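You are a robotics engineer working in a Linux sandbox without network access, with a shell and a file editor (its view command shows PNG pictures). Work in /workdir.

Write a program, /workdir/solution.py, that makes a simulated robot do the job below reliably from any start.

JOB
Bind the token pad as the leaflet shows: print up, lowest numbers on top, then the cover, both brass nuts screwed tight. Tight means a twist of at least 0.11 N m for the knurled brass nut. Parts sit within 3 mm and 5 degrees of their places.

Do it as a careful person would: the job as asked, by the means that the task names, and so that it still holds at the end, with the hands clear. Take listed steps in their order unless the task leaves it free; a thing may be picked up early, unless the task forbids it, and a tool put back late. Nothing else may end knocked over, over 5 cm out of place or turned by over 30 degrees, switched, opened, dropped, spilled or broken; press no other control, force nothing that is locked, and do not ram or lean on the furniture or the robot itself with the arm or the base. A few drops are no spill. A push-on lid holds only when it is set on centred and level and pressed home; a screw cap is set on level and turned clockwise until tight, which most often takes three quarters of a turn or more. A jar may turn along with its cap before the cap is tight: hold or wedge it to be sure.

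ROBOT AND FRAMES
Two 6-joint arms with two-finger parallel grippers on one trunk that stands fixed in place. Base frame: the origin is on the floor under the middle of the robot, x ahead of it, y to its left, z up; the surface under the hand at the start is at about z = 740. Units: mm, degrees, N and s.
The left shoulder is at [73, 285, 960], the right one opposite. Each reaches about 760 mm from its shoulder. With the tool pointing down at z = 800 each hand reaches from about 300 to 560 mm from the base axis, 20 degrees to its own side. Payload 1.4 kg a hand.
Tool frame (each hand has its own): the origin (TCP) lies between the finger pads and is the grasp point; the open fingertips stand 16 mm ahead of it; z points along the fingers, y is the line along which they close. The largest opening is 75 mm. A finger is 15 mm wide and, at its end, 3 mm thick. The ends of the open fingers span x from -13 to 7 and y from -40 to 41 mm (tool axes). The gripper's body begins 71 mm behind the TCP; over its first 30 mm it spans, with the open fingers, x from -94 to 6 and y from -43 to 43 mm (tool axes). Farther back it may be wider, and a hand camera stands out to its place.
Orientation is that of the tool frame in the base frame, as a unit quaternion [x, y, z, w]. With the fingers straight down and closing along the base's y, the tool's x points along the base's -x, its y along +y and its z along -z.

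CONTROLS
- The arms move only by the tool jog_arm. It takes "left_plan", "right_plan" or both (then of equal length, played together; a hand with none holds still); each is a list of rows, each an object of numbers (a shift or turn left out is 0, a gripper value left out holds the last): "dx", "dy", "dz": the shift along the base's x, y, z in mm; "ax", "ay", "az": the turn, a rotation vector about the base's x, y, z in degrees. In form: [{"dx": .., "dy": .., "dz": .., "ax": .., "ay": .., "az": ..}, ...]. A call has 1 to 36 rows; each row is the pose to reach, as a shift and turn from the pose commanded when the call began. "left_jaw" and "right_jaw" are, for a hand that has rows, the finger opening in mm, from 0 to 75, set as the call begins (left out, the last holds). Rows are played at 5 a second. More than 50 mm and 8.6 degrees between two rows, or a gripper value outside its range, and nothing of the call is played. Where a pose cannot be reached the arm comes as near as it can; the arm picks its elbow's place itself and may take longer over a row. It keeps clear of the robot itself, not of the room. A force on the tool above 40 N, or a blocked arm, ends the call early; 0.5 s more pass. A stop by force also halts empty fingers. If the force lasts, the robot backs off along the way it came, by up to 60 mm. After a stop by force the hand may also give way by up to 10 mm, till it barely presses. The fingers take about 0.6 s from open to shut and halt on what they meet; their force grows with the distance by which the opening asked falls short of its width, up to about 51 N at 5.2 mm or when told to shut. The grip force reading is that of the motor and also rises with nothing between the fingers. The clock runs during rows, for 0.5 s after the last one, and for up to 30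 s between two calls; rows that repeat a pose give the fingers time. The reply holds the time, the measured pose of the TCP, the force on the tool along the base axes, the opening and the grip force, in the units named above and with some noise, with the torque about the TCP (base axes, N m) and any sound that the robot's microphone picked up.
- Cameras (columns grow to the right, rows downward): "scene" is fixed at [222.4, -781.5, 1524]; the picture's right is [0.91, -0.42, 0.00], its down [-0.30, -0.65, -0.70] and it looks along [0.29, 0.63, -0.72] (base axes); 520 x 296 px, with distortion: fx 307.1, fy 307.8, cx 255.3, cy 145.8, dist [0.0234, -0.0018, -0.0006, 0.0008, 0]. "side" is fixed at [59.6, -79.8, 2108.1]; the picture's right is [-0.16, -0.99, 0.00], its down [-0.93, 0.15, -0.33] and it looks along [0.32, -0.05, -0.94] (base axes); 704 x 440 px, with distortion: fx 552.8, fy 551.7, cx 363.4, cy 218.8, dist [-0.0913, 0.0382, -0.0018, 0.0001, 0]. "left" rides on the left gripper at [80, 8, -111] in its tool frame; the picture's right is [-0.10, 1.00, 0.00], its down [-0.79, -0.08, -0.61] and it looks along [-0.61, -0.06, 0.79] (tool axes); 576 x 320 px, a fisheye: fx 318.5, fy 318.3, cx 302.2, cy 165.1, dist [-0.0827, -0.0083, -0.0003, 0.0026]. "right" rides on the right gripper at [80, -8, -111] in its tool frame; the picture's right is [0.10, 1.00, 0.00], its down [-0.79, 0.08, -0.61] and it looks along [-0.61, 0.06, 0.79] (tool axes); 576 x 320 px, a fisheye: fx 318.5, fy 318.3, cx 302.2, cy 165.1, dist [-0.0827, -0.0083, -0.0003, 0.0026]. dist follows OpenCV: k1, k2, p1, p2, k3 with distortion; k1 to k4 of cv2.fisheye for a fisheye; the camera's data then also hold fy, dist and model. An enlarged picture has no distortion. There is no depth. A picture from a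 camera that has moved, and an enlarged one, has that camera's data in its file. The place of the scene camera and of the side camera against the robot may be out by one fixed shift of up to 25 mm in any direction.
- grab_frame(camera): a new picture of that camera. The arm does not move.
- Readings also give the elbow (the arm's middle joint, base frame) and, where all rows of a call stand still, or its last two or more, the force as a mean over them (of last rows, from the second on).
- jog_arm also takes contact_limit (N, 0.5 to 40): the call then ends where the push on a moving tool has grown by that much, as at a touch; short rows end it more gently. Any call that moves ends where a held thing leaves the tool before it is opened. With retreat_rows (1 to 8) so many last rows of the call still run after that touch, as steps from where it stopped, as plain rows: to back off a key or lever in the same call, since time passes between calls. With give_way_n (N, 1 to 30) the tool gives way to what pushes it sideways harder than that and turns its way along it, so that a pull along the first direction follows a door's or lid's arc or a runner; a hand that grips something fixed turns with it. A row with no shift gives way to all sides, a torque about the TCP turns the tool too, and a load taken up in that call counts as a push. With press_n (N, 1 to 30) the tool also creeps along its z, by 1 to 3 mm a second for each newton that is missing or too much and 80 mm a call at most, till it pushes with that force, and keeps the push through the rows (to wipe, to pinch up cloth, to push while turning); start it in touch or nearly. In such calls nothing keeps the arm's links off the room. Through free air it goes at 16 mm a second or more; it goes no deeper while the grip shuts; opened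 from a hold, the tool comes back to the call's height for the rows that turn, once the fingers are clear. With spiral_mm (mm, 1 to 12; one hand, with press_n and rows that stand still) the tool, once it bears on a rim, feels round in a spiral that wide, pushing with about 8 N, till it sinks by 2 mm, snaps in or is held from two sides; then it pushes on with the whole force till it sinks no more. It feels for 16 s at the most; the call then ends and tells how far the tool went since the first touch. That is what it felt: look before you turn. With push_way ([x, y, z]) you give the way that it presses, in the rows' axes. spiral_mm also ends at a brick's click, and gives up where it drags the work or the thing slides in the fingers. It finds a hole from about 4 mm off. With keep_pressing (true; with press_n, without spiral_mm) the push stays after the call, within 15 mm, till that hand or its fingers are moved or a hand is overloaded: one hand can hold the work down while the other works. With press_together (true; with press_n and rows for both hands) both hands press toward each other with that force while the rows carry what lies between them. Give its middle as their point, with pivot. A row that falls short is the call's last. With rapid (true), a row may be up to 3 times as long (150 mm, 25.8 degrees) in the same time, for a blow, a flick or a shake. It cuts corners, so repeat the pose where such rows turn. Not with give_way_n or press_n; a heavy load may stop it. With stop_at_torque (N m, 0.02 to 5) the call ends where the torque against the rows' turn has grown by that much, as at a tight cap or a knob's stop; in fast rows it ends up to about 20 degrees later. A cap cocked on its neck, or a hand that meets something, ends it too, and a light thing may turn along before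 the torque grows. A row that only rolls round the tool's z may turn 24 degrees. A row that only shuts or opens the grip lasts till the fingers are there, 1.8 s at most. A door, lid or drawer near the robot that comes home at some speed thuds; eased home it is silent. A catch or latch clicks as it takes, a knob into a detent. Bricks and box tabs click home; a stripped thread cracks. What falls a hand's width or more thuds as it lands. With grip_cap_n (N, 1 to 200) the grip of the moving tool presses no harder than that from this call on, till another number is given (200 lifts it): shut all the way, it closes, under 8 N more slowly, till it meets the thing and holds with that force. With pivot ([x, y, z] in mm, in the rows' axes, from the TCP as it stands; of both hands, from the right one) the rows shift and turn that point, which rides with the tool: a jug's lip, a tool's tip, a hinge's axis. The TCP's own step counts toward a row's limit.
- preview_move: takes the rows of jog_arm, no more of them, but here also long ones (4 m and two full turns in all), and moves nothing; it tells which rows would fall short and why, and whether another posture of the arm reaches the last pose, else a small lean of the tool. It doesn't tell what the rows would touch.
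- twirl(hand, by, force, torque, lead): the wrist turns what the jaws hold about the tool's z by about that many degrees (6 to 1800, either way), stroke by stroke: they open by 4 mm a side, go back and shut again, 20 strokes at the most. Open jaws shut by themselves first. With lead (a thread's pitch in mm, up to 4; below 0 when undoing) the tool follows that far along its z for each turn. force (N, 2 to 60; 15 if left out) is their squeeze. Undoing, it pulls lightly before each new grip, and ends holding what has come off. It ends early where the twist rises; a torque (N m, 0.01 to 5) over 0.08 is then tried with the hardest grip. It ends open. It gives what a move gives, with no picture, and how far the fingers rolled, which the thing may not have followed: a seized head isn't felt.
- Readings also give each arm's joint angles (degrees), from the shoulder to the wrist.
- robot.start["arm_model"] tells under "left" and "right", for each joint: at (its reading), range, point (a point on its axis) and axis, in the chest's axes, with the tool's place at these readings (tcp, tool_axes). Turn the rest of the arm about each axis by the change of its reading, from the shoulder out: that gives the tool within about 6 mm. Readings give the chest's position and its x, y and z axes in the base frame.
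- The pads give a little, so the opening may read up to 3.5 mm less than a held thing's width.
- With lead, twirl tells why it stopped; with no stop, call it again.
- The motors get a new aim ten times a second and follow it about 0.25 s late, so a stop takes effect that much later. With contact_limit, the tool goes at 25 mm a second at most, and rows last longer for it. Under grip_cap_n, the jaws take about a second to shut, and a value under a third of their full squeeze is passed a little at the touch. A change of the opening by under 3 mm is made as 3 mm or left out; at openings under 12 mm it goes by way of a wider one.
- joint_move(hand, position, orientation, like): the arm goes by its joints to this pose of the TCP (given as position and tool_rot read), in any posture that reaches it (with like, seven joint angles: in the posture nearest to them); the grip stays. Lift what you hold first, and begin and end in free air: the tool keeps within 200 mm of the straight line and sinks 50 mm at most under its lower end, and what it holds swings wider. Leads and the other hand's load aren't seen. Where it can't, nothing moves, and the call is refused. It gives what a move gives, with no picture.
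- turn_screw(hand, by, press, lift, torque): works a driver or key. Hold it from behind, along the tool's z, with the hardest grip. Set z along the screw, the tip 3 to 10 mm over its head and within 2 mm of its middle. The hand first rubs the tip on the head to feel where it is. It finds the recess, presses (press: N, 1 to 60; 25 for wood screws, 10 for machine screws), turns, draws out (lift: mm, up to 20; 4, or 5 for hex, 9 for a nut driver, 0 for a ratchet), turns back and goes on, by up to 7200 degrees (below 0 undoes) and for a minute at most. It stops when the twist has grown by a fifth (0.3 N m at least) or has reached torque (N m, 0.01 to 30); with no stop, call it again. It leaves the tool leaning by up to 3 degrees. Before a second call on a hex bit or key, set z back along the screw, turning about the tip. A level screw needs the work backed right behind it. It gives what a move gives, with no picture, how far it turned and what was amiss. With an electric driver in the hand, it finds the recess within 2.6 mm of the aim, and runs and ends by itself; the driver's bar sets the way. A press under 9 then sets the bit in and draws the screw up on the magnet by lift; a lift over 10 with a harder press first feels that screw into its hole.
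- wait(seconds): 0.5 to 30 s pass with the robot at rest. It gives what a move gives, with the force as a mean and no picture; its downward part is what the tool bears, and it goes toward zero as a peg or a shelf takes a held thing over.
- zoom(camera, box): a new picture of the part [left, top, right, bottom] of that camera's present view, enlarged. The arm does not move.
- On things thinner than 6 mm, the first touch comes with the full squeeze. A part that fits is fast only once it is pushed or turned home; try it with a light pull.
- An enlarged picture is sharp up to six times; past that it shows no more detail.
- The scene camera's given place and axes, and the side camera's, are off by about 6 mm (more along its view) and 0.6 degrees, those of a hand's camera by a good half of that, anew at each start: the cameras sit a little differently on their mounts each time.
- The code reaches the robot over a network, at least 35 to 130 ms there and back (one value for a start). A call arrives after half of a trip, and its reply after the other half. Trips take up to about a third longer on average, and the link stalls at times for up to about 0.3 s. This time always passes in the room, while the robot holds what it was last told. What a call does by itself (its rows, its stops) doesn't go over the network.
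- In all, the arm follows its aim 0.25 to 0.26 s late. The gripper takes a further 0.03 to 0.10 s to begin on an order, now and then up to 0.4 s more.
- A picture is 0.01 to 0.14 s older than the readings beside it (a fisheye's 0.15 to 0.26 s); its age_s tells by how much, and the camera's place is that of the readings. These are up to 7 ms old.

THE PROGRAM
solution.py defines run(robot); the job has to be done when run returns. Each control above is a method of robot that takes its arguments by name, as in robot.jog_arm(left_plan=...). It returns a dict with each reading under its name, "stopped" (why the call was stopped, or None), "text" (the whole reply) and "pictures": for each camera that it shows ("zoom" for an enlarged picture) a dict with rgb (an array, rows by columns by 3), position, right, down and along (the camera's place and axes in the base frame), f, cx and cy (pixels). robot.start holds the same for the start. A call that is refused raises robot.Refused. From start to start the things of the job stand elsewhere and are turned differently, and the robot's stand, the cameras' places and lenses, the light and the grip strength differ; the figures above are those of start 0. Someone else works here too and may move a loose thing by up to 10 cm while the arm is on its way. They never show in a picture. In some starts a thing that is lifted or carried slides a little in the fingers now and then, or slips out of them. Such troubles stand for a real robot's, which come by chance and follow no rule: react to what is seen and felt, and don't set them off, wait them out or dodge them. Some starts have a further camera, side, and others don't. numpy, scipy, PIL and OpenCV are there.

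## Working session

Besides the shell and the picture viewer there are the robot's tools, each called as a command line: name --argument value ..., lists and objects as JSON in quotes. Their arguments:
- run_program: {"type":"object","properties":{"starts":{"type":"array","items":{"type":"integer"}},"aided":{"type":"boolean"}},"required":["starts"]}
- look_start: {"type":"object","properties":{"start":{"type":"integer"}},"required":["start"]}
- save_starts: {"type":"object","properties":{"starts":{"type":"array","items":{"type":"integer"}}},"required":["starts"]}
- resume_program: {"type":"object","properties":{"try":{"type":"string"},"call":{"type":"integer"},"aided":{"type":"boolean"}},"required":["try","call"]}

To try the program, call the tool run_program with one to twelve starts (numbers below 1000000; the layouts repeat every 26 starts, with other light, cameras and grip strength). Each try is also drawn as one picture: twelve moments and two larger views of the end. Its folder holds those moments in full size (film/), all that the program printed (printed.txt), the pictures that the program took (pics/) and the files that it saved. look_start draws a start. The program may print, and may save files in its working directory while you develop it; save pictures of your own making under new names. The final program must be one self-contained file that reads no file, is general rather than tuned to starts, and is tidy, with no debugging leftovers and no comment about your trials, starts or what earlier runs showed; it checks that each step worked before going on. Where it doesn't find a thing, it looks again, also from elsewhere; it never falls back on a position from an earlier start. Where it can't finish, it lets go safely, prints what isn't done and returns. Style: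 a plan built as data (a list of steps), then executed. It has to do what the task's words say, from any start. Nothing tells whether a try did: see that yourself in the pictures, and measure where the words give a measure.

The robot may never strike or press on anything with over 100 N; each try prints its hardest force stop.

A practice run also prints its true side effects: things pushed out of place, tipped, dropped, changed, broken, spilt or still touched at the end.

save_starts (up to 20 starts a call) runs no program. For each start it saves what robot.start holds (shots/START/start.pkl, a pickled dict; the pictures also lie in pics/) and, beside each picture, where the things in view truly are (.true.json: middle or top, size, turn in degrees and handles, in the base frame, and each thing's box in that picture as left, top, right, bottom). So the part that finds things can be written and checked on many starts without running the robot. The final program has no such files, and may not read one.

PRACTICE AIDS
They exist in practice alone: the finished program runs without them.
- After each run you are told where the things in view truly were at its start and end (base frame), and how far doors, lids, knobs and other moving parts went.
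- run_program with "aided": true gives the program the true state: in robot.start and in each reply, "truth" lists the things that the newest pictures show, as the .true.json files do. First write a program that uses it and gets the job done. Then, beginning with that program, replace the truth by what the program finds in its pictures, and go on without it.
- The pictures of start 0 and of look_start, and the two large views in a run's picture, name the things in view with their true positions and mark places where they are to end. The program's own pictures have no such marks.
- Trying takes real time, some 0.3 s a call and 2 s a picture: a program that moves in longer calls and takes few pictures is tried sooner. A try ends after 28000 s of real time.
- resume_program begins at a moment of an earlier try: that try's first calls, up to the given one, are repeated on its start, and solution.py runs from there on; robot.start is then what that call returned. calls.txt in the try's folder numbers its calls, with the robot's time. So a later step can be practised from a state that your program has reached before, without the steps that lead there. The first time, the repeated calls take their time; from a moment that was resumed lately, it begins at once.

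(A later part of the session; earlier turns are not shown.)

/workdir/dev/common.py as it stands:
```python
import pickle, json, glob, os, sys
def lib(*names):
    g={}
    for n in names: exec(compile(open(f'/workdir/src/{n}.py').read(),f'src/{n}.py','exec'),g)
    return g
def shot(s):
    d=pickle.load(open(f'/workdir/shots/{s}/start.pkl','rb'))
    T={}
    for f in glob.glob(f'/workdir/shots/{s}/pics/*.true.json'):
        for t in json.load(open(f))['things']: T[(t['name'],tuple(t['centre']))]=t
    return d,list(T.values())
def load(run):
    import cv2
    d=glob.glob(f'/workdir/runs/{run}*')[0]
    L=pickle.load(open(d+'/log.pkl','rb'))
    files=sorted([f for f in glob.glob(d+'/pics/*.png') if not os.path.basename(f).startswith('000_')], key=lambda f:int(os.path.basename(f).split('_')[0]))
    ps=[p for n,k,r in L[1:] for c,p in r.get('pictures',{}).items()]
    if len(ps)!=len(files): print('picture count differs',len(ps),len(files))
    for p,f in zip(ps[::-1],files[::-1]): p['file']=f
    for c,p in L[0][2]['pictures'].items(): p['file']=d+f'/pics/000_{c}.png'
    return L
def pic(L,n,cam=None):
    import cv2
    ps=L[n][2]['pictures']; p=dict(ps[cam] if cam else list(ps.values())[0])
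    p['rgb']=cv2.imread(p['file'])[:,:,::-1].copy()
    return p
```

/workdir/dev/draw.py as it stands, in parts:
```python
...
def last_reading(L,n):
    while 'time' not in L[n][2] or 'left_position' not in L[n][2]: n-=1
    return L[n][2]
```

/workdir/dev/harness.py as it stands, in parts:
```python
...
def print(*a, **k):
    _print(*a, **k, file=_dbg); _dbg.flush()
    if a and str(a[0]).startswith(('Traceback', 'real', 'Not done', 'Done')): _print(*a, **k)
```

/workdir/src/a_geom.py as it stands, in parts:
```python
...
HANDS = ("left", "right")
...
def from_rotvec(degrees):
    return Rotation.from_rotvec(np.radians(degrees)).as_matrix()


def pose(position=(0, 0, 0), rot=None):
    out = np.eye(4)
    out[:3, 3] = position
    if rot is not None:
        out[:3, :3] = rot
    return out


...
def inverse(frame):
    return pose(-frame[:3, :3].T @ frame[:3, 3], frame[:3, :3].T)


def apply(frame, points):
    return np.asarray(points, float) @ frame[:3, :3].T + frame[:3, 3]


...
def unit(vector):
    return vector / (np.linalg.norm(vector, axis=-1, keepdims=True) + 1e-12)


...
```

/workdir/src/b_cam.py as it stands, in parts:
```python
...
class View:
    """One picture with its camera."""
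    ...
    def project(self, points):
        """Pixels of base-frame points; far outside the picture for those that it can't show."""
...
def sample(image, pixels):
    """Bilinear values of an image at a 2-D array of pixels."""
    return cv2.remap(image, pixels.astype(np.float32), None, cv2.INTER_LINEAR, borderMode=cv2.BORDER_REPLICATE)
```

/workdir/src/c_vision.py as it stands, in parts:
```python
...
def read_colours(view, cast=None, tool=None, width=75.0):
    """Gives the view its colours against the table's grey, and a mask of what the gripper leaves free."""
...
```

View /workdir/dev/t.png

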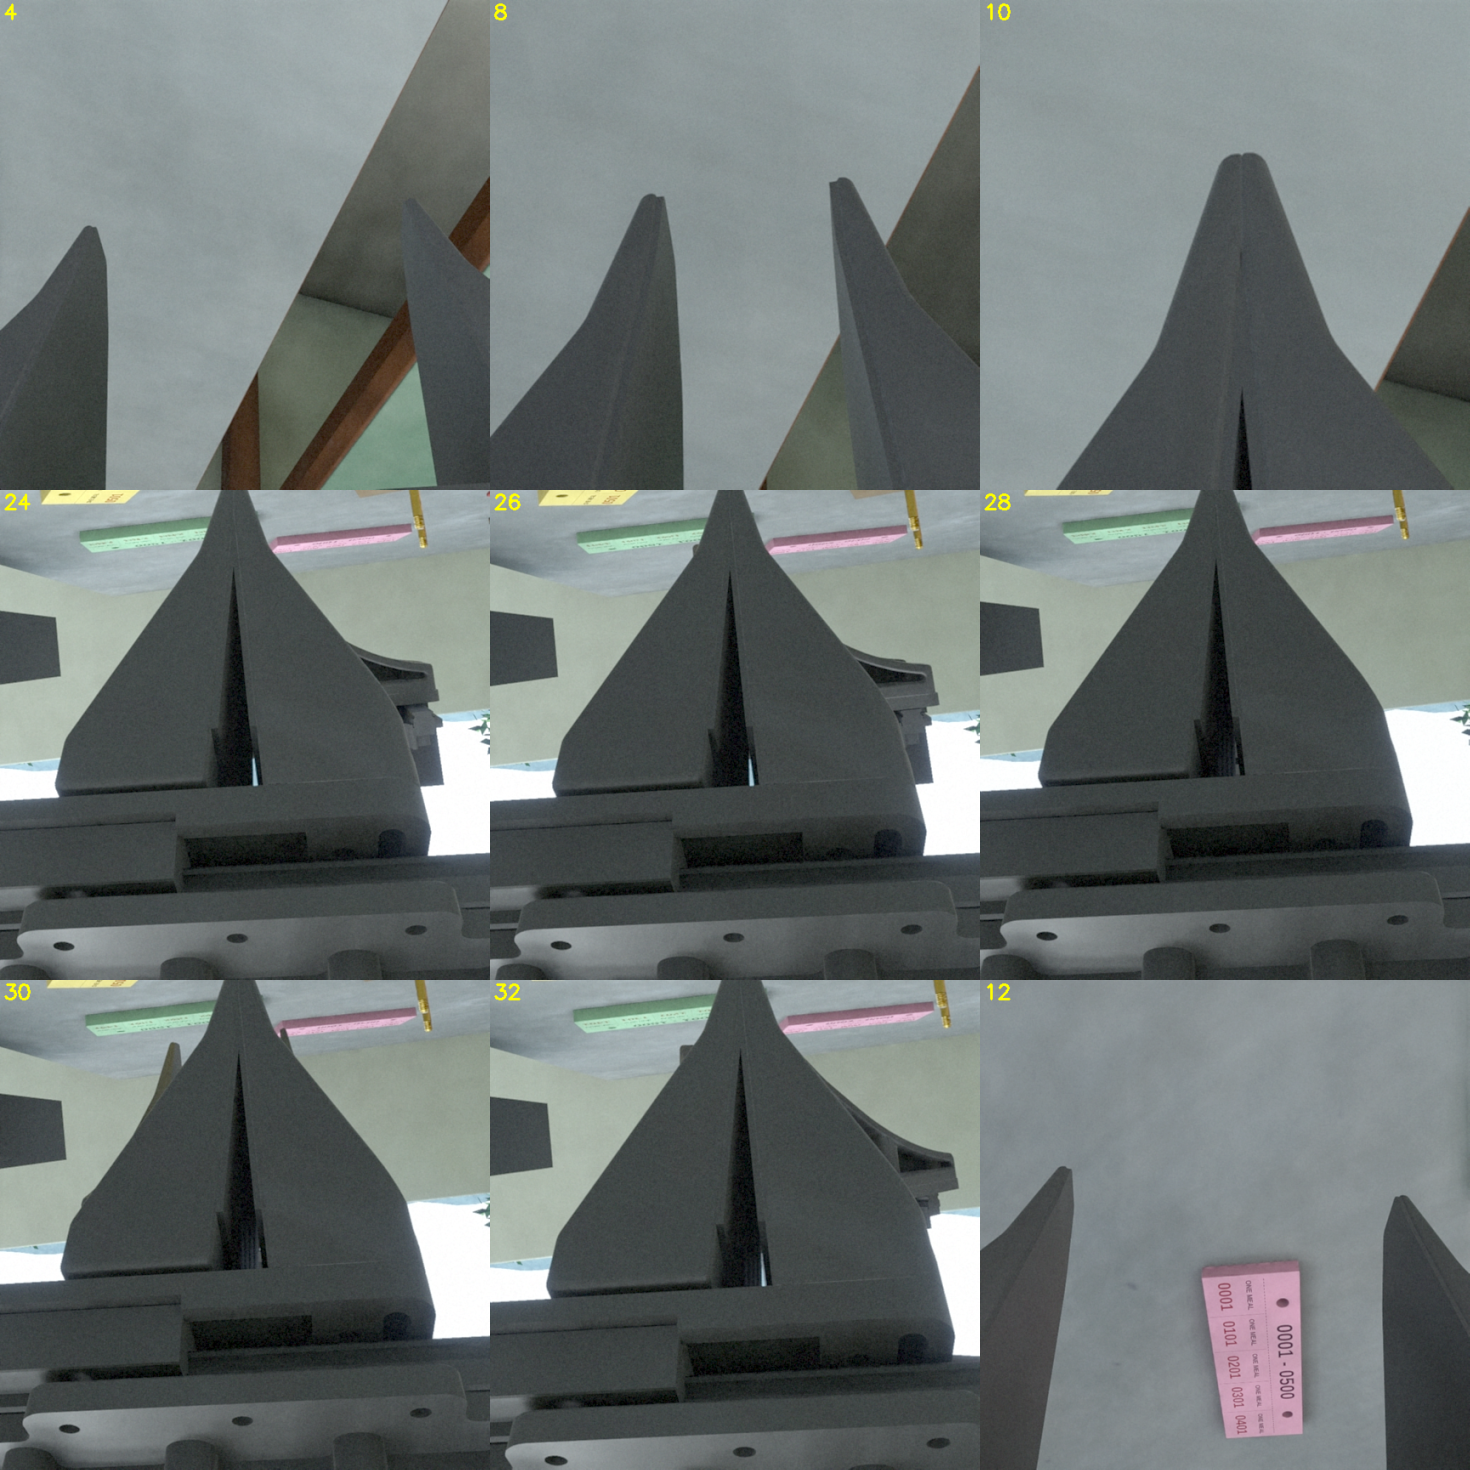

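```bash
cd /workdir; cat > dev/t_tip.py <<'E'
from common import *; from draw import *
G=lib('a_geom','b_cam','c_vision'); globals().update(G)
np.set_printoptions(suppress=True,precision=2,linewidth=190)
def fingertip(view, tool, side, width):
    tip=np.array([7,side*(width/2+1.5),15.])
    middle,ahead,beside=view.project(apply(tool,tip+[[0,0,0],[0,0,1],[0,1,0]]))
    scale=np.linalg.norm(beside-middle)
    across=unit(beside-middle); up=np.array([across[1],-across[0]]); up*=np.sign(up@(ahead-middle))
    a,b=np.meshgrid(np.arange(-18,18,0.1),np.arange(-22,14,0.1))
    pixels=middle+scale*(a[...,None]*across+b[...,None]*up)
    value=sample(view.smooth,pixels).max(2)
    dark=(value<(np.percentile(value[:60],15)+np.percentile(value,65))/2).astype(np.uint8)
    dark=cv2.morphologyEx(dark,cv2.MORPH_OPEN,np.ones((5,5),np.uint8))
    labels=cv2.connectedComponents(dark)[1]
    finger=labels==np.bincount(labels[0][labels[0]>0]).argmax()
    cap=finger&(b>b[finger].max()-2.0)
    return pixels[cap].mean(0), cap.sum()*0.01
MT={('0','left'):[.86,-1.47,-2.77],('0','right'):[-4.3,-.59,2.96],('6','left'):[-1.16,-.11,2.31],('6','right'):[-10.05,.81,10.93],('9','left'):[-1.36,-.2,2.36],('9','right'):[-.61,.4,-2.31]}
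MR={('0','left'):[-.09,-.08,.03],('0','right'):[-.26,.03,-.07],('6','left'):[.42,-.06,.02],('6','right'):[.1,.03,.04],('9','left'):[-.06,-.05,.1],('9','right'):[.28,-.42,.05]}
from scipy.optimize import least_squares
for s in '069':
    L=load('007_start'+s)
    for h in HANDS:
        obs=[];Ms=[]
        for n,(a,k,r) in enumerate(L):
            if 'tag' not in r or r['tag'][0]!=h: continue
            rr=last_reading(L,n); tool=pose(rr[h+'_position'],Rotation.from_quat(rr[h+'_tool_rot']).as_matrix()); w=r['tag'][1]
            v=read_colours(View(pic(L,n)),None,tool,w); Ms.append(inverse(tool)@v.pose)
            if w==0: continue
            for side in (-1,1):
                p,area=fingertip(v,tool,side,w)
                if 3<area<9: obs.append((side,w,(p-v.centre)/v.focal,area))
        M=np.mean(Ms,0); M[:3,:3]=Rotation.from_matrix(M[:3,:3]).as_matrix()
        C=pose(MT[s,h],from_rotvec(MR[s,h]))@M
        def res(x):
            o=[]
            for side,w,u,_ in obs:
                l=apply(inverse(C),[x[0],x[1]+side*(w/2+x[3]),x[2]]); o+=list((l[:2]/l[2]-u)*150)
            return o
        r=least_squares(res,[7,0,15,1.5]); print(s,h,len(obs),r.x,np.abs(r.fun).max().round(2),np.array([o[3] for o in obs]))
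E
cd dev; python3 t_tip.py
```

```text
0 left 4 [ 5.12  5.6  13.48  7.08] 0.78 [6.68 3.23 6.09 6.08]
0 right 6 [ 5.48  0.12 14.87  1.65] 0.05 [6.58 6.89 5.68 6.48 5.82 6.42]
6 left 6 [ 4.87 -0.34 15.27  1.67] 0.21 [6.7  6.1  6.3  5.89 6.28 5.62]
6 right 6 [ 5.59  0.02 13.69  1.64] 0.07 [6.91 7.5  6.13 7.05 5.97 6.71]
9 left 6 [ 5.73 -0.32 13.81  1.67] 0.23 [6.93 6.44 6.47 5.71 6.13 5.83]
9 right 5 [ 5.66 -0.33 13.27  1.61] 0.09 [6.34 5.64 6.38 5.63 5.99]
```

```bash
cd /workdir && cat mk.sh && cat src/a_geom.py src/b_cam.py
```

```text
#!/bin/sh
cat src/a_geom.py src/b_cam.py src/c_vision.py src/x_motion.py "$@" dev/harness.py > solution.py
import numpy as np
import cv2
from scipy.spatial.transform import Rotation

UP = np.array([0.0, 0.0, 1.0])
HANDS = ("left", "right")


# ---------------------------------------------------------------- geometry

def turn(axis, degrees):
    """Rotation matrix about an axis."""
    axis = np.asarray(axis, float)
    return Rotation.from_rotvec(axis / np.linalg.norm(axis) * np.radians(degrees)).as_matrix()


def rotvec(rot):
    return np.degrees(Rotation.from_matrix(rot).as_rotvec())


def from_rotvec(degrees):
    return Rotation.from_rotvec(np.radians(degrees)).as_matrix()


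def pose(position=(0, 0, 0), rot=None):
    out = np.eye(4)
    out[:3, 3] = position
    if rot is not None:
        out[:3, :3] = rot
    return out


def flat_pose(x, y, z, yaw):
    return pose((x, y, z), turn(UP, yaw))


def inverse(frame):
    return pose(-frame[:3, :3].T @ frame[:3, 3], frame[:3, :3].T)


def apply(frame, points):
    return np.asarray(points, float) @ frame[:3, :3].T + frame[:3, 3]


def shifted(frame, shift):
    return pose(frame[:3, 3] + shift, frame[:3, :3])


def yaw_of(frame):
    return np.degrees(np.arctan2(frame[1, 0], frame[0, 0]))


def tilt_of(frame):
    return np.degrees(np.arccos(np.clip(frame[2, 2], -1, 1)))


def wrap(degrees):
    return (degrees + 180) % 360 - 180


def unit(vector):
    return vector / (np.linalg.norm(vector, axis=-1, keepdims=True) + 1e-12)


def heading(degrees):
    return np.array([np.cos(np.radians(degrees)), np.sin(np.radians(degrees)), 0.0])


def aligning(source, target):
    """The smallest rotation that takes one unit vector to another."""
    axis = np.cross(source, target)
    return from_rotvec(unit(axis) * np.degrees(np.arctan2(np.linalg.norm(axis), source @ target)))


# -------------------------------------------------------------- kinematics

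class Kinematics:
    """Closed-form model of one arm. A posture is (azimuth, upper arm's pitch, forearm's pitch,
    wrist's pitch, side swing, roll) in degrees, with the pitches counted from straight up."""

    def __init__(self, model, chest):
        points, axes = np.array(model["point"]) + chest, np.array(model["axis"])
        wrist = points[5] + axes[5] * ((points[6] - points[5]) @ axes[5])
        self.base = np.array([*points[0, :2], points[1, 2]])
        self.shoulder = np.linalg.norm(points[1] - self.base)
        self.upper = np.linalg.norm(points[3] - points[1])
        self.fore = np.linalg.norm(points[4] - points[3])
        self.link = np.linalg.norm(wrist - points[4])
        self.wrist = np.array(model["tool_axes"]) @ (wrist - chest - model["tcp"])

    def joints(self, posture):
        """Shoulder, elbow, forearm's end and wrist."""
        out = heading(posture[0])
        points = [self.base + self.shoulder * out]
        for length, pitch in zip((self.upper, self.fore, self.link), np.radians(posture[1:4])):
            points.append(points[-1] + length * (np.sin(pitch) * out + np.cos(pitch) * UP))
        return np.array(points)

    def forward(self, posture):
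        rot = Rotation.from_euler("ZYXZ"[:3], [posture[0], posture[3], posture[4]], degrees=True).as_matrix()
        rot = rot @ turn(UP, posture[5])
        return pose(self.joints(posture)[-1] - rot @ self.wrist, rot)

    def solve(self, frames):
        """Postures for a stack of tool poses, and how many degrees each keeps from its limits."""
        rot = frames[..., :3, :3]
        wrist = frames[..., :3, 3] + rot @ self.wrist - self.base
        azimuth = np.arctan2(wrist[..., 1], wrist[..., 0])
        c, s = np.cos(azimuth)[..., None], np.sin(azimuth)[..., None]
        outward, sideways = c * rot[..., 0, :] + s * rot[..., 1, :], c * rot[..., 1, :] - s * rot[..., 0, :]
        pitch = np.arctan2(outward[..., 2], rot[..., 2, 2]) % (2 * np.pi)
        swing = -np.arcsin(np.clip(sideways[..., 2], -1, 1))
        roll = np.arctan2(sideways[..., 0], sideways[..., 1])
        r = np.hypot(wrist[..., 0], wrist[..., 1]) - self.shoulder - self.link * np.sin(pitch)
        h = wrist[..., 2] - self.link * np.cos(pitch)
        cosine = (r * r + h * h - self.upper ** 2 - self.fore ** 2) / (2 * self.upper * self.fore)
        bend = np.arccos(np.clip(cosine, -1, 1))
        upper = np.arctan2(r, h) - np.arctan2(self.fore * np.sin(bend), self.upper + self.fore * np.cos(bend))
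        posture = np.degrees(np.stack([azimuth, upper, upper + bend, pitch, swing, roll], -1))
        bend = np.degrees(bend) - 200 * np.maximum(cosine - 1, 0)
        margin = np.min([(bend - 12) / 2, 135 - bend, 100 - abs(posture[..., 0]), posture[..., 1] + 35,
                         88 - abs(posture[..., 3] - posture[..., 2] - 13.75), 70 - abs(posture[..., 4]),
                         118 - abs(posture[..., 5])], axis=0)
        return posture, margin


# ----------------------------------------------------------------- cameras

class View:
    """One picture with its camera."""

    def __init__(self, picture):
        self.rgb = np.asarray(picture["rgb"], np.float32)[..., :3]
        axes = np.column_stack([picture["right"], picture["down"], picture["along"]])
        self.pose = pose(picture["position"], Rotation.from_matrix(axes).as_matrix())
        self.focal = np.array([picture["f"], picture.get("fy", picture["f"])], float)
        self.centre = np.array([picture["cx"], picture["cy"]], float)
        self.model, self.dist = picture.get("model"), picture.get("dist")

    def project(self, points):
        """Pixels of base-frame points; far outside the picture for those that it can't show."""
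        local = (np.asarray(points, float) - self.pose[:3, 3]) @ self.pose[:3, :3]
        flat = local[..., :2] / np.maximum(local[..., 2:], 1e-3)
        r2 = (flat ** 2).sum(-1, keepdims=True)
        if self.model == "fisheye":
            angle = np.arctan(np.sqrt(r2))
            bent = angle * (1 + sum(k * angle ** (2 * i + 2) for i, k in enumerate(self.dist)))
            flat = np.where(r2 < 4, flat * bent / np.sqrt(r2 + 1e-12), 99)
        elif self.model == "radial":
            k1, k2, p1, p2, k3 = self.dist
            x, y = flat[..., :1], flat[..., 1:]
            bent = flat * (1 + k1 * r2 + k2 * r2 ** 2 + k3 * r2 ** 3) + np.concatenate(
                [2 * p1 * x * y + p2 * (r2 + 2 * x * x), p1 * (r2 + 2 * y * y) + 2 * p2 * x * y], -1)
            flat = np.where(r2 < 2, bent, 99)
        return np.clip(flat * self.focal + self.centre, -2e4, 2e4)

    def shows(self, pixels, border=0):
        height, width = self.rgb.shape[:2]
        return ((pixels >= border) & (pixels <= [width - 1 - border, height - 1 - border])).all(-1)


def sample(image, pixels):
    """Bilinear values of an image at a 2-D array of pixels."""
    return cv2.remap(image, pixels.astype(np.float32), None, cv2.INTER_LINEAR, borderMode=cv2.BORDER_REPLICATE)
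```

```bash
cd /workdir && cat src/c_vision.py src/x_motion.py dev/harness.py
```

```text
# ------------------------------------------------------------------- parts

TABLE = 740.0
LENGTH, WIDTH = 150.0, 54.0
HOLES = np.array([[-52.0, 17.0, 0.0], [52.0, 17.0, 0.0]])
HOLE_RADIUS, POST_RADIUS, POST_TOP = 3.67, 3.0, 55.0
NUT_RADIUS, NUT_HEIGHT = 11.0, 11.0
THICKNESS = {"board": 3.0, "blue": 10.0, "green": 10.0, "yellow": 10.0, "pink": 10.0, "cover": 3.0}

# hue (middle, half width), least saturation and least value, against the table's grey
COLOURS = {"board": (29, 9, 0.27, 0.30), "blue": (213, 16, 0.20, 0.45), "green": (126, 24, 0.14, 0.45),
           "yellow": (48, 9, 0.35, 0.45), "pink": (334, 16, 0.20, 0.45), "cover": (2, 11, 0.38, 0.30),
           "brass": (42, 12, 0.42, 0.12)}


def gripper_hulls(width):
    """Corner points, in the tool frame, of both fingers and of the gripper's body."""
    hulls = []
    for side in (-1, 1):
        inner = side * width / 2
        hulls.append([(x, inner + side * y, z) for x, y, z in (
            (8, 0, 17), (-10, 0, 17), (8, 5, 17), (-10, 5, 17), (8, 14, -20), (-45, 0, -20),
            (8, 0, -71), (-96, 0, -62), (8, 34, -62), (-96, 34, -62))])
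    hulls.append([(x, y, z) for x in (-96, 8) for y in (-60, 60) for z in (-64, -100)])
    return [np.array(hull, float) for hull in hulls]


def read_colours(view, cast=None, tool=None, width=75.0):
    """Gives the view its colours against the table's grey, and a mask of what the gripper leaves free."""
    view.free = np.ones(view.rgb.shape[:2], np.uint8)
    if tool is not None:
        for hull in gripper_hulls(width):
            dense = (hull[:, None] + (hull - hull[:, None]) * np.linspace(0, 1, 5)[:, None, None, None])
            pixels = view.project(apply(tool, dense.reshape(-1, 3)))
            pixels = pixels[(abs(pixels) < 1.5e4).all(1)]
            cv2.fillConvexPoly(view.free, cv2.convexHull(pixels.round().astype(np.int32)), 0)
    view.smooth = cv2.GaussianBlur(view.rgb, (0, 0), 0.7)
    pixels = view.project(table_grid((470, -60), (260, 480), 4.0, TABLE))
    seen = view.shows(pixels) & (sample(view.free, pixels) > 0)
    colours = sample(view.smooth, pixels)[seen] if seen.sum() > 200 else view.smooth[view.free > 0]
    if cast is None:
        light = colours[colours.mean(1) >= np.percentile(colours.mean(1), 40)]
        cast = np.median(light / light.mean(1, keepdims=True), 0)
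    colours = colours / cast
    grey = colours[np.ptp(colours, axis=1) < 0.16 * colours.max(1)]
    level = np.percentile((grey if len(grey) > 50 else colours).mean(1), 65)
    view.cast = cast
    view.hsv = cv2.cvtColor((view.smooth / (cast * max(level, 20))).astype(np.float32), cv2.COLOR_RGB2HSV)
    return view


def table_grid(middle, half, step, height):
    """Points of a level grid; rows go along x and columns along y."""
    xs, ys = (m + np.arange(-int(h / step), int(h / step) + 1) * step for m, h in zip(middle, half))
    return np.stack(np.meshgrid(xs, ys, [height], indexing="ij"), -1)[:, :, 0]


def coloured(hsv, name):
    hue, spread, saturation, value = COLOURS[name]
    return (abs(wrap(hsv[..., 0] - hue)) < spread) & (hsv[..., 1] > saturation) & (hsv[..., 2] > value)


def filled(mask):
    """The mask with its print, labels and holes filled in."""
    out = cv2.morphologyEx(mask.astype(np.uint8), cv2.MORPH_OPEN, np.ones((2, 2), np.uint8), anchor=(0, 0))
    out = (cv2.dilate(out, np.ones((5, 5), np.uint8)) > 0) & mask
    out = cv2.morphologyEx(out.astype(np.uint8), cv2.MORPH_CLOSE, np.ones((3, 3), np.uint8))
    cv2.drawContours(out, cv2.findContours(out, cv2.RETR_EXTERNAL, cv2.CHAIN_APPROX_SIMPLE)[0], -1, 1, -1)
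    return out.astype(np.float32)


def slab_outline(thickness, eye, silhouette):
    """Points on a slab's edges with their outward directions and the number of their edge."""
    points, outward, edge = [], [], []
    for number, (out, reach, half) in enumerate((((1, 0, 0), LENGTH, WIDTH), ((-1, 0, 0), LENGTH, WIDTH),
                                                 ((0, 1, 0), WIDTH, LENGTH), ((0, -1, 0), WIDTH, LENGTH))):
        out = np.array(out, float)
        along = np.linspace(2.5 - half / 2, half / 2 - 2.5, 24 if half == WIDTH else 44)
        drop = thickness if silhouette and eye @ out > reach / 2 else 0.0
        points.append(out * reach / 2 + along[:, None] * np.cross(UP, out) - drop * UP)
        outward.append(np.tile(out, (len(along), 1)))
        edge.append(np.full(len(along), number))
    return np.vstack(points), np.vstack(outward), np.concatenate(edge)


def ring(count):
    angles = np.arange(count) * 2 * np.pi / count
    return np.column_stack([np.cos(angles), np.sin(angles), np.zeros(count)])


def hole_outline():
    return (np.vstack([hole + HOLE_RADIUS * ring(16) for hole in HOLES]), np.tile(-ring(16), (2, 1)),
            np.repeat([4, 5], 16))


def image_normals(view, frame, points, outward, along=None):
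    """Where edge points show, and the picture's directions across their edges."""
    along = np.cross(UP, outward) if along is None else along
    pixels = view.project(apply(frame, points))
    tangent = unit(view.project(apply(frame, points + 0.2 * along)) - pixels)
    normals = tangent[:, ::-1] * [1, -1]
    sign = np.sign(((view.project(apply(frame, points + 0.2 * outward)) - pixels) * normals).sum(1))
    return pixels, normals * sign[:, None]


def in_the_open(view, pixels, normals):
    probes = pixels[:, None] + normals[:, None] * np.array([-4, 0, 4])[:, None]
    return (view.shows(probes) & (sample(view.free, probes) > 0)).all(1)


def mask_edges(view, mask, pixels, normals, reach):
    """How far along the normals the mask ends."""
    steps = np.arange(-reach - 4, reach + 5)
    profile = sample(mask, pixels[:, None] + normals[:, None] * steps[:, None])
    total = np.cumsum(profile, 1)
    drop = (2 * total[:, 4:-4] - total[:, :-8] - total[:, 8:]) / 4
    best = (drop - 0.25 * abs(steps[4:-4]) / reach).argmax(1)
    offsets = steps[4:-4][best] + 0.5
    found = drop[np.arange(len(best)), best] > 0.6
    return offsets, found & in_the_open(view, pixels + normals * offsets[:, None], normals)


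def colour_edges(view, pixels, normals, reach=3.5):
    """How far along the normals the colour has half left that of the inside."""
    steps = np.arange(-reach - 1, reach + 0.1, 0.5)
    profile = sample(view.smooth, pixels[:, None] + normals[:, None] * steps[:, None])
    change = np.linalg.norm(profile - profile[:, :3].mean(1, keepdims=True), axis=2)
    half = change.max(1) / 2
    after = np.maximum((change > half[:, None]).argmax(1), 1)
    rows = np.arange(len(after))
    low, high = change[rows, after - 1], change[rows, after]
    offsets = steps[after - 1] + 0.5 * (half - low) / np.maximum(high - low, 1e-3)
    return offsets, (half > 6) & (abs(offsets) < reach - 1) & in_the_open(view, pixels, normals)


def adjust(view, frame, points, normals, targets, prior, leeway, tolerance):
    """Moves a frame till its edge points show on their targets; leeway is the prior's spread."""
    for _ in range(4):
        world = apply(frame, points)
        pixels = view.project(world)
        errors = ((pixels - targets) * normals).sum(1)
        slopes = np.stack([((view.project(world + 0.01 * axis) - pixels) * normals).sum(1) / 0.01
                           for axis in np.eye(3)], 1)
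        jacobian = np.hstack([slopes, np.radians(np.cross(world - frame[:3, 3], slopes))])
        weights = 1 / (1 + (errors / tolerance) ** 2) ** 2 / (2 * tolerance) ** 2
        away = np.concatenate([frame[:3, 3] - prior[:3, 3], rotvec(frame[:3, :3] @ prior[:3, :3].T)])
        information = jacobian.T @ (jacobian * weights[:, None]) + np.diag(1 / leeway ** 2)
        step = -np.linalg.solve(information, jacobian.T @ (weights * errors) + away / leeway ** 2)
        frame = pose(frame[:3, 3] + step[:3], from_rotvec(step[3:]) @ frame[:3, :3])
    return frame, errors, np.sqrt(np.diag(np.linalg.inv(information)))


class Fit:
    """A slab's frame (the middle of its top, y toward the holes) and how well the picture bears it out."""

    def __init__(self, frame, support, spread):
        self.frame, self.support, self.spread = frame, support, spread
        self.good = bool(support[:4].sum() > 1.5 and spread[:3].max() < 2.0 and spread[3:].max() < 1.5)


def fit_slab(view, name, guess, leeway=(40, 40, 15, 6, 6, 20), reach=24, holes=True):
    leeway, frame = np.array(leeway, float), guess
    mask = filled(coloured(view.hsv, name))
    for span in [r for r in (48, 24, 24, 12, 8, 4) if r <= reach]:
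        eye = apply(inverse(frame), view.pose[:3, 3])
        points, outward, _ = slab_outline(THICKNESS[name], eye, True)
        pixels, normals = image_normals(view, frame, points, outward)
        offsets, found = mask_edges(view, mask, pixels, normals, span)
        targets = pixels + normals * offsets[:, None]
        frame = adjust(view, frame, points[found], normals[found], targets[found], guess, leeway,
                       max(span / 2, 1.5))[0]
    for tolerance in (2.0, 1.0, 0.6):
        outline = slab_outline(THICKNESS[name], frame[:3, 3], False)
        if holes and name != "board":
            outline = [np.concatenate(pair) for pair in zip(outline, hole_outline())]
        points, outward, edge = outline
        pixels, normals = image_normals(view, frame, points, outward)
        offsets, found = colour_edges(view, pixels, normals)
        found &= sample(mask, (pixels - 4 * normals)[None])[0] > 0.5
        targets = pixels + normals * offsets[:, None]
        frame, errors, spread = adjust(view, frame, points[found], normals[found], targets[found], guess,
                                       leeway, tolerance)
    support = np.bincount(edge[found][abs(errors) < 0.8], minlength=6) / np.maximum(np.bincount(edge, minlength=6), 1)
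    return Fit(frame, support, spread)


def search_slab(view, name, height, middle=(490, -70), half=(340, 600), step=4.0):
    """The level place that explains most of a slab's colour, and the share of the slab that shows."""
    grid = table_grid(middle, half, step, height)
    pixels = view.project(grid)
    seen = view.shows(pixels) & (sample(view.free, pixels) > 0)
    hsv = sample(view.hsv, pixels.round())
    own = (sample(filled(coloured(view.hsv, name)), pixels) > 0.5) & seen
    if own.sum() * step ** 2 < 800:
        return None, 0.0
    bare = seen & ~own & (hsv[..., 2] > 0.6)
    paper = seen & ~own & (hsv[..., 2] > 1.35) & (hsv[..., 1] < 0.22)
    inside = own.astype(np.float32) - bare
    around = own.astype(np.float32) * 0.7 + paper * 0.7
    span = np.arange(-int(95 / step), int(95 / step) + 1) * step
    best = (0.0, None)
    for yaw in range(0, 180, 5):
        along, across = (abs(span[:, None] * d[0] + span * d[1]) for d in (heading(yaw), heading(yaw + 90)))
        beyond = np.maximum(along - LENGTH / 2, across - WIDTH / 2)
        body = np.clip(0.5 - beyond / step, 0, 1).astype(np.float32)
        band = ((beyond > 5) & (beyond < 16)).astype(np.float32)
        score = (cv2.filter2D(inside, -1, body, borderType=cv2.BORDER_CONSTANT)
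                 - cv2.filter2D(around, -1, band, borderType=cv2.BORDER_CONSTANT)) / body.sum()
        if score.max() > best[0]:
            best = (float(score.max()), flat_pose(*grid[np.unravel_index(score.argmax(), score.shape)], yaw))
    return best[1], best[0]

class Arm:
    def __init__(s, robot, hand):
        s.robot, s.hand = robot, hand
        m = robot.start.get('arm_model') or ARM_MODEL
        s.kin = Kinematics(m[hand], np.array([0,0,960.]))
        s.take(robot.start)
    def take(s, r):
        s.r = r
        s.T = pose(r[s.hand+'_position'], Rotation.from_quat(r[s.hand+'_tool_rot']).as_matrix())
        return r
    def rows(s, frames):
        out=[]
        for F in frames:
            d=F[:3,3]-s.T[:3,3]; a=rotvec(F[:3,:3]@s.T[:3,:3].T)
            out.append(dict(zip(('dx','dy','dz','ax','ay','az'),[round(float(v),3) for v in (*d,*a)])))
        return out
    def play(s, frames, jaw=None, **kw):
        if jaw is not None: kw[s.hand+'_jaw']=float(jaw)
        return s.take(s.robot.jog_arm(**{s.hand+'_plan': s.rows(frames)}, **kw))
    def line(s, T, step=20, hold=1, **kw):
        d=T[:3,3]-s.T[:3,3]; a=rotvec(T[:3,:3]@s.T[:3,:3].T)
        n=int(max(1,np.ceil(np.linalg.norm(d)/step),np.ceil(np.linalg.norm(a)/6)))
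        return s.play([pose(s.T[:3,3]+d*i/n, from_rotvec(a*i/n)@s.T[:3,:3]) for i in range(1,n+1)]+[T]*hold, **kw)
    def go(s, T, fix=1, **kw):
        q0=s.kin.solve(s.T)[0]; q1,m=s.kin.solve(T)
        if m<0: print('margin',m,q1)
        for n in range(1,200):
            F=[s.kin.forward(q0+(q1-q0)*i/n) for i in range(n+1)]
            for i,f in enumerate(F): f[2,3]=max(f[2,3], s.T[2,3]+(T[2,3]-s.T[2,3])*i/n)
            if all(np.linalg.norm(a[:3,3]-b[:3,3])<35 and np.linalg.norm(rotvec(a[:3,:3]@b[:3,:3].T))<7 for a,b in zip(F,F[1:])): break
        F=F[1:]+[T]
        for i in range(0,len(F),36): s.play(F[i:i+36], **kw)
        for i in range(fix): s.play([T,T])
    def say(s, tag=''):
        r=s.r; h=s.hand
        print(tag, 'n',LOG.n,'t',r['time'], r[h+'_position'], 'q',r[h+'_joint angles'], 'F',r[h+'_wrist_force'], 'M',r[h+'_moment'], 'w',r[h+'_width'], r[h+'_grip_force'], r['stopped'])

def down(x,y,z,yaw,pitch=0):
    """tool x along heading yaw; pitch>0 leans the fingers away from the camera's side"""
    X=heading(yaw); Z=-UP; R=np.column_stack([X,np.cross(Z,X),Z])
    return pose((x,y,z), R@turn([0,1,0],-pitch))
def true(robot,name,k=0):
    t=[t for t in TRUTH if name in t['name']][k]
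    return np.array(t['centre']), t['yaw']
ARM_MODEL={'left': {'at': [47.57, 23.89, 0.0, 81.41, 74.62, 90.28, 47.31], 'range': [[-148.0, 173.0], [-88.0, 118.0], [0.0, 0.0], [2.0, 175.0], [-88.0, 88.0], [2.0, 178.0], [-118.0, 118.0]], 'point': [[60.0, 300.0, -40.9], [73.5, 285.2, 0.0], [73.5, 285.2, 0.0], [145.6, 206.3, 241.4], [315.7, 20.2, 234.6], [342.5, -9.0, 160.7], [316.0, 20.2, 125.3]], 'axis': [[0.0, 0.0, -1.0], [0.738, 0.6747, 0.0], [0.0, 0.0, 0.0], [0.738, 0.6747, 0.0], [0.738, 0.6747, 0.0], [0.6747, -0.7381, 0.0015], [-0.0046, -0.0023, 1.0]], 'slides': [False, False, False, False, False, False, False], 'tcp': [272.6, 20.7, -5.9], 'tool_axes': [[-1.0, 0.0045, -0.0046], [0.0045, 1.0, 0.0023], [0.0046, 0.0023, -1.0]]}, 'right': {'at': [6.6, 0.77, 0.0, 103.71, 75.55, 89.76, 6.66], 'range': [[-148.0, 173.0], [-88.0, 118.0], [0.0, 0.0], [2.0, 175.0], [-88.0, 88.0], [2.0, 178.0], [-118.0, 118.0]], 'point': [[60.0, -300.0, -40.9], [79.9, -297.7, 0.0], [79.9, -297.7, 0.0], [83.4, -297.3, 264.0], [333.9, -268.3, 260.8], [373.1, -263.7, 186.8], [333.8, -268.1, 151.5]], 'axis': [[0.0, 0.0, 1.0], [-0.115, 0.9934, 0.0], [0.0, 0.0, 0.0], [-0.115, 0.9934, 0.0], [-0.115, 0.9934, 0.0], [-0.9934, -0.115, 0.0005], [-0.0009, 0.0041, -1.0]], 'slides': [False, False, False, False, False, False, False], 'tcp': [289.7, -267.6, 20.6], 'tool_axes': [[-1.0, 0.0009, 0.001], [0.0009, 1.0, 0.0041], [-0.0009, 0.0041, -1.0]]}}

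def zoom_on(robot, A, pts, margin=0.06):
    p=START['pictures'][A.hand]; v=View(p)
    T0=pose(START[A.hand+'_position'], Rotation.from_quat(START[A.hand+'_tool_rot']).as_matrix())
    v.pose=A.T@inverse(T0)@v.pose
    l=apply(inverse(v.pose),pts); u=l[:,:2]/np.maximum(l[:,2:],20)
    lo,hi=u.min(0),u.max(0); c=(lo+hi)/2; h=min((hi-lo).max()/2+margin,0.9)
    e=v.project(apply(v.pose,np.array([[c[0]-h,c[1],1],[c[0]+h,c[1],1]])*100))
    y=float(np.clip(e[:,1].mean(),12,306))
    box=[int(max(e[0,0],0)),int(y-10),int(min(e[1,0],575)),int(y+10)]
    return robot.zoom(camera=A.hand,box=box)['pictures']['zoom']
def corners(F,m=0):
    return apply(F,[[sx*(75+m),sy*(27+m),0] for sx in (-1,1) for sy in (-1,1)])


# ======== development harness ========
import pickle as _pickle, time as _time, traceback as _tb
class _Log:
    def __init__(s, robot):
        s._r = robot; s.start = robot.start; s.Refused = robot.Refused; s.log = [('start', {}, s._strip(robot.start))]; s.n = 0
    def _strip(s, r):
        o = {k: v for k, v in r.items() if k != 'pictures'}
        o['pictures'] = {c: {k: v for k, v in p.items() if k != 'rgb'} for c, p in r.get('pictures', {}).items()}
        return o
    def __getattr__(s, name):
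        f = getattr(s._r, name)
        def g(**kw):
            s.n += 1
            try:
                r = f(**kw)
            except s.Refused as e:
                s.log.append((name, kw, {'refused': str(e)})); print('REFUSED', s.n, name, e); raise
            s.log.append((name, kw, s._strip(r)))
            for c, p in r.get('pictures', {}).items():
                p['call'] = s.n
            return r
        return g
_run = run
def run(robot):
    L = _Log(robot); globals()['LOG'] = L
    t = _time.time()
    try:
        _run(L)
    except Exception:
        print(_tb.format_exc())
    finally:
        _pickle.dump(L.log, open('log.pkl', 'wb'))
        print('real', round(_time.time() - t), 'calls', L.n)
_dbg = open('dbg.txt', 'w')
_print = print
def print(*a, **k):
    _print(*a, **k, file=_dbg); _dbg.flush()
    if a and str(a[0]).startswith(('Traceback', 'real', 'Not done', 'Done')): _print(*a, **k)
```

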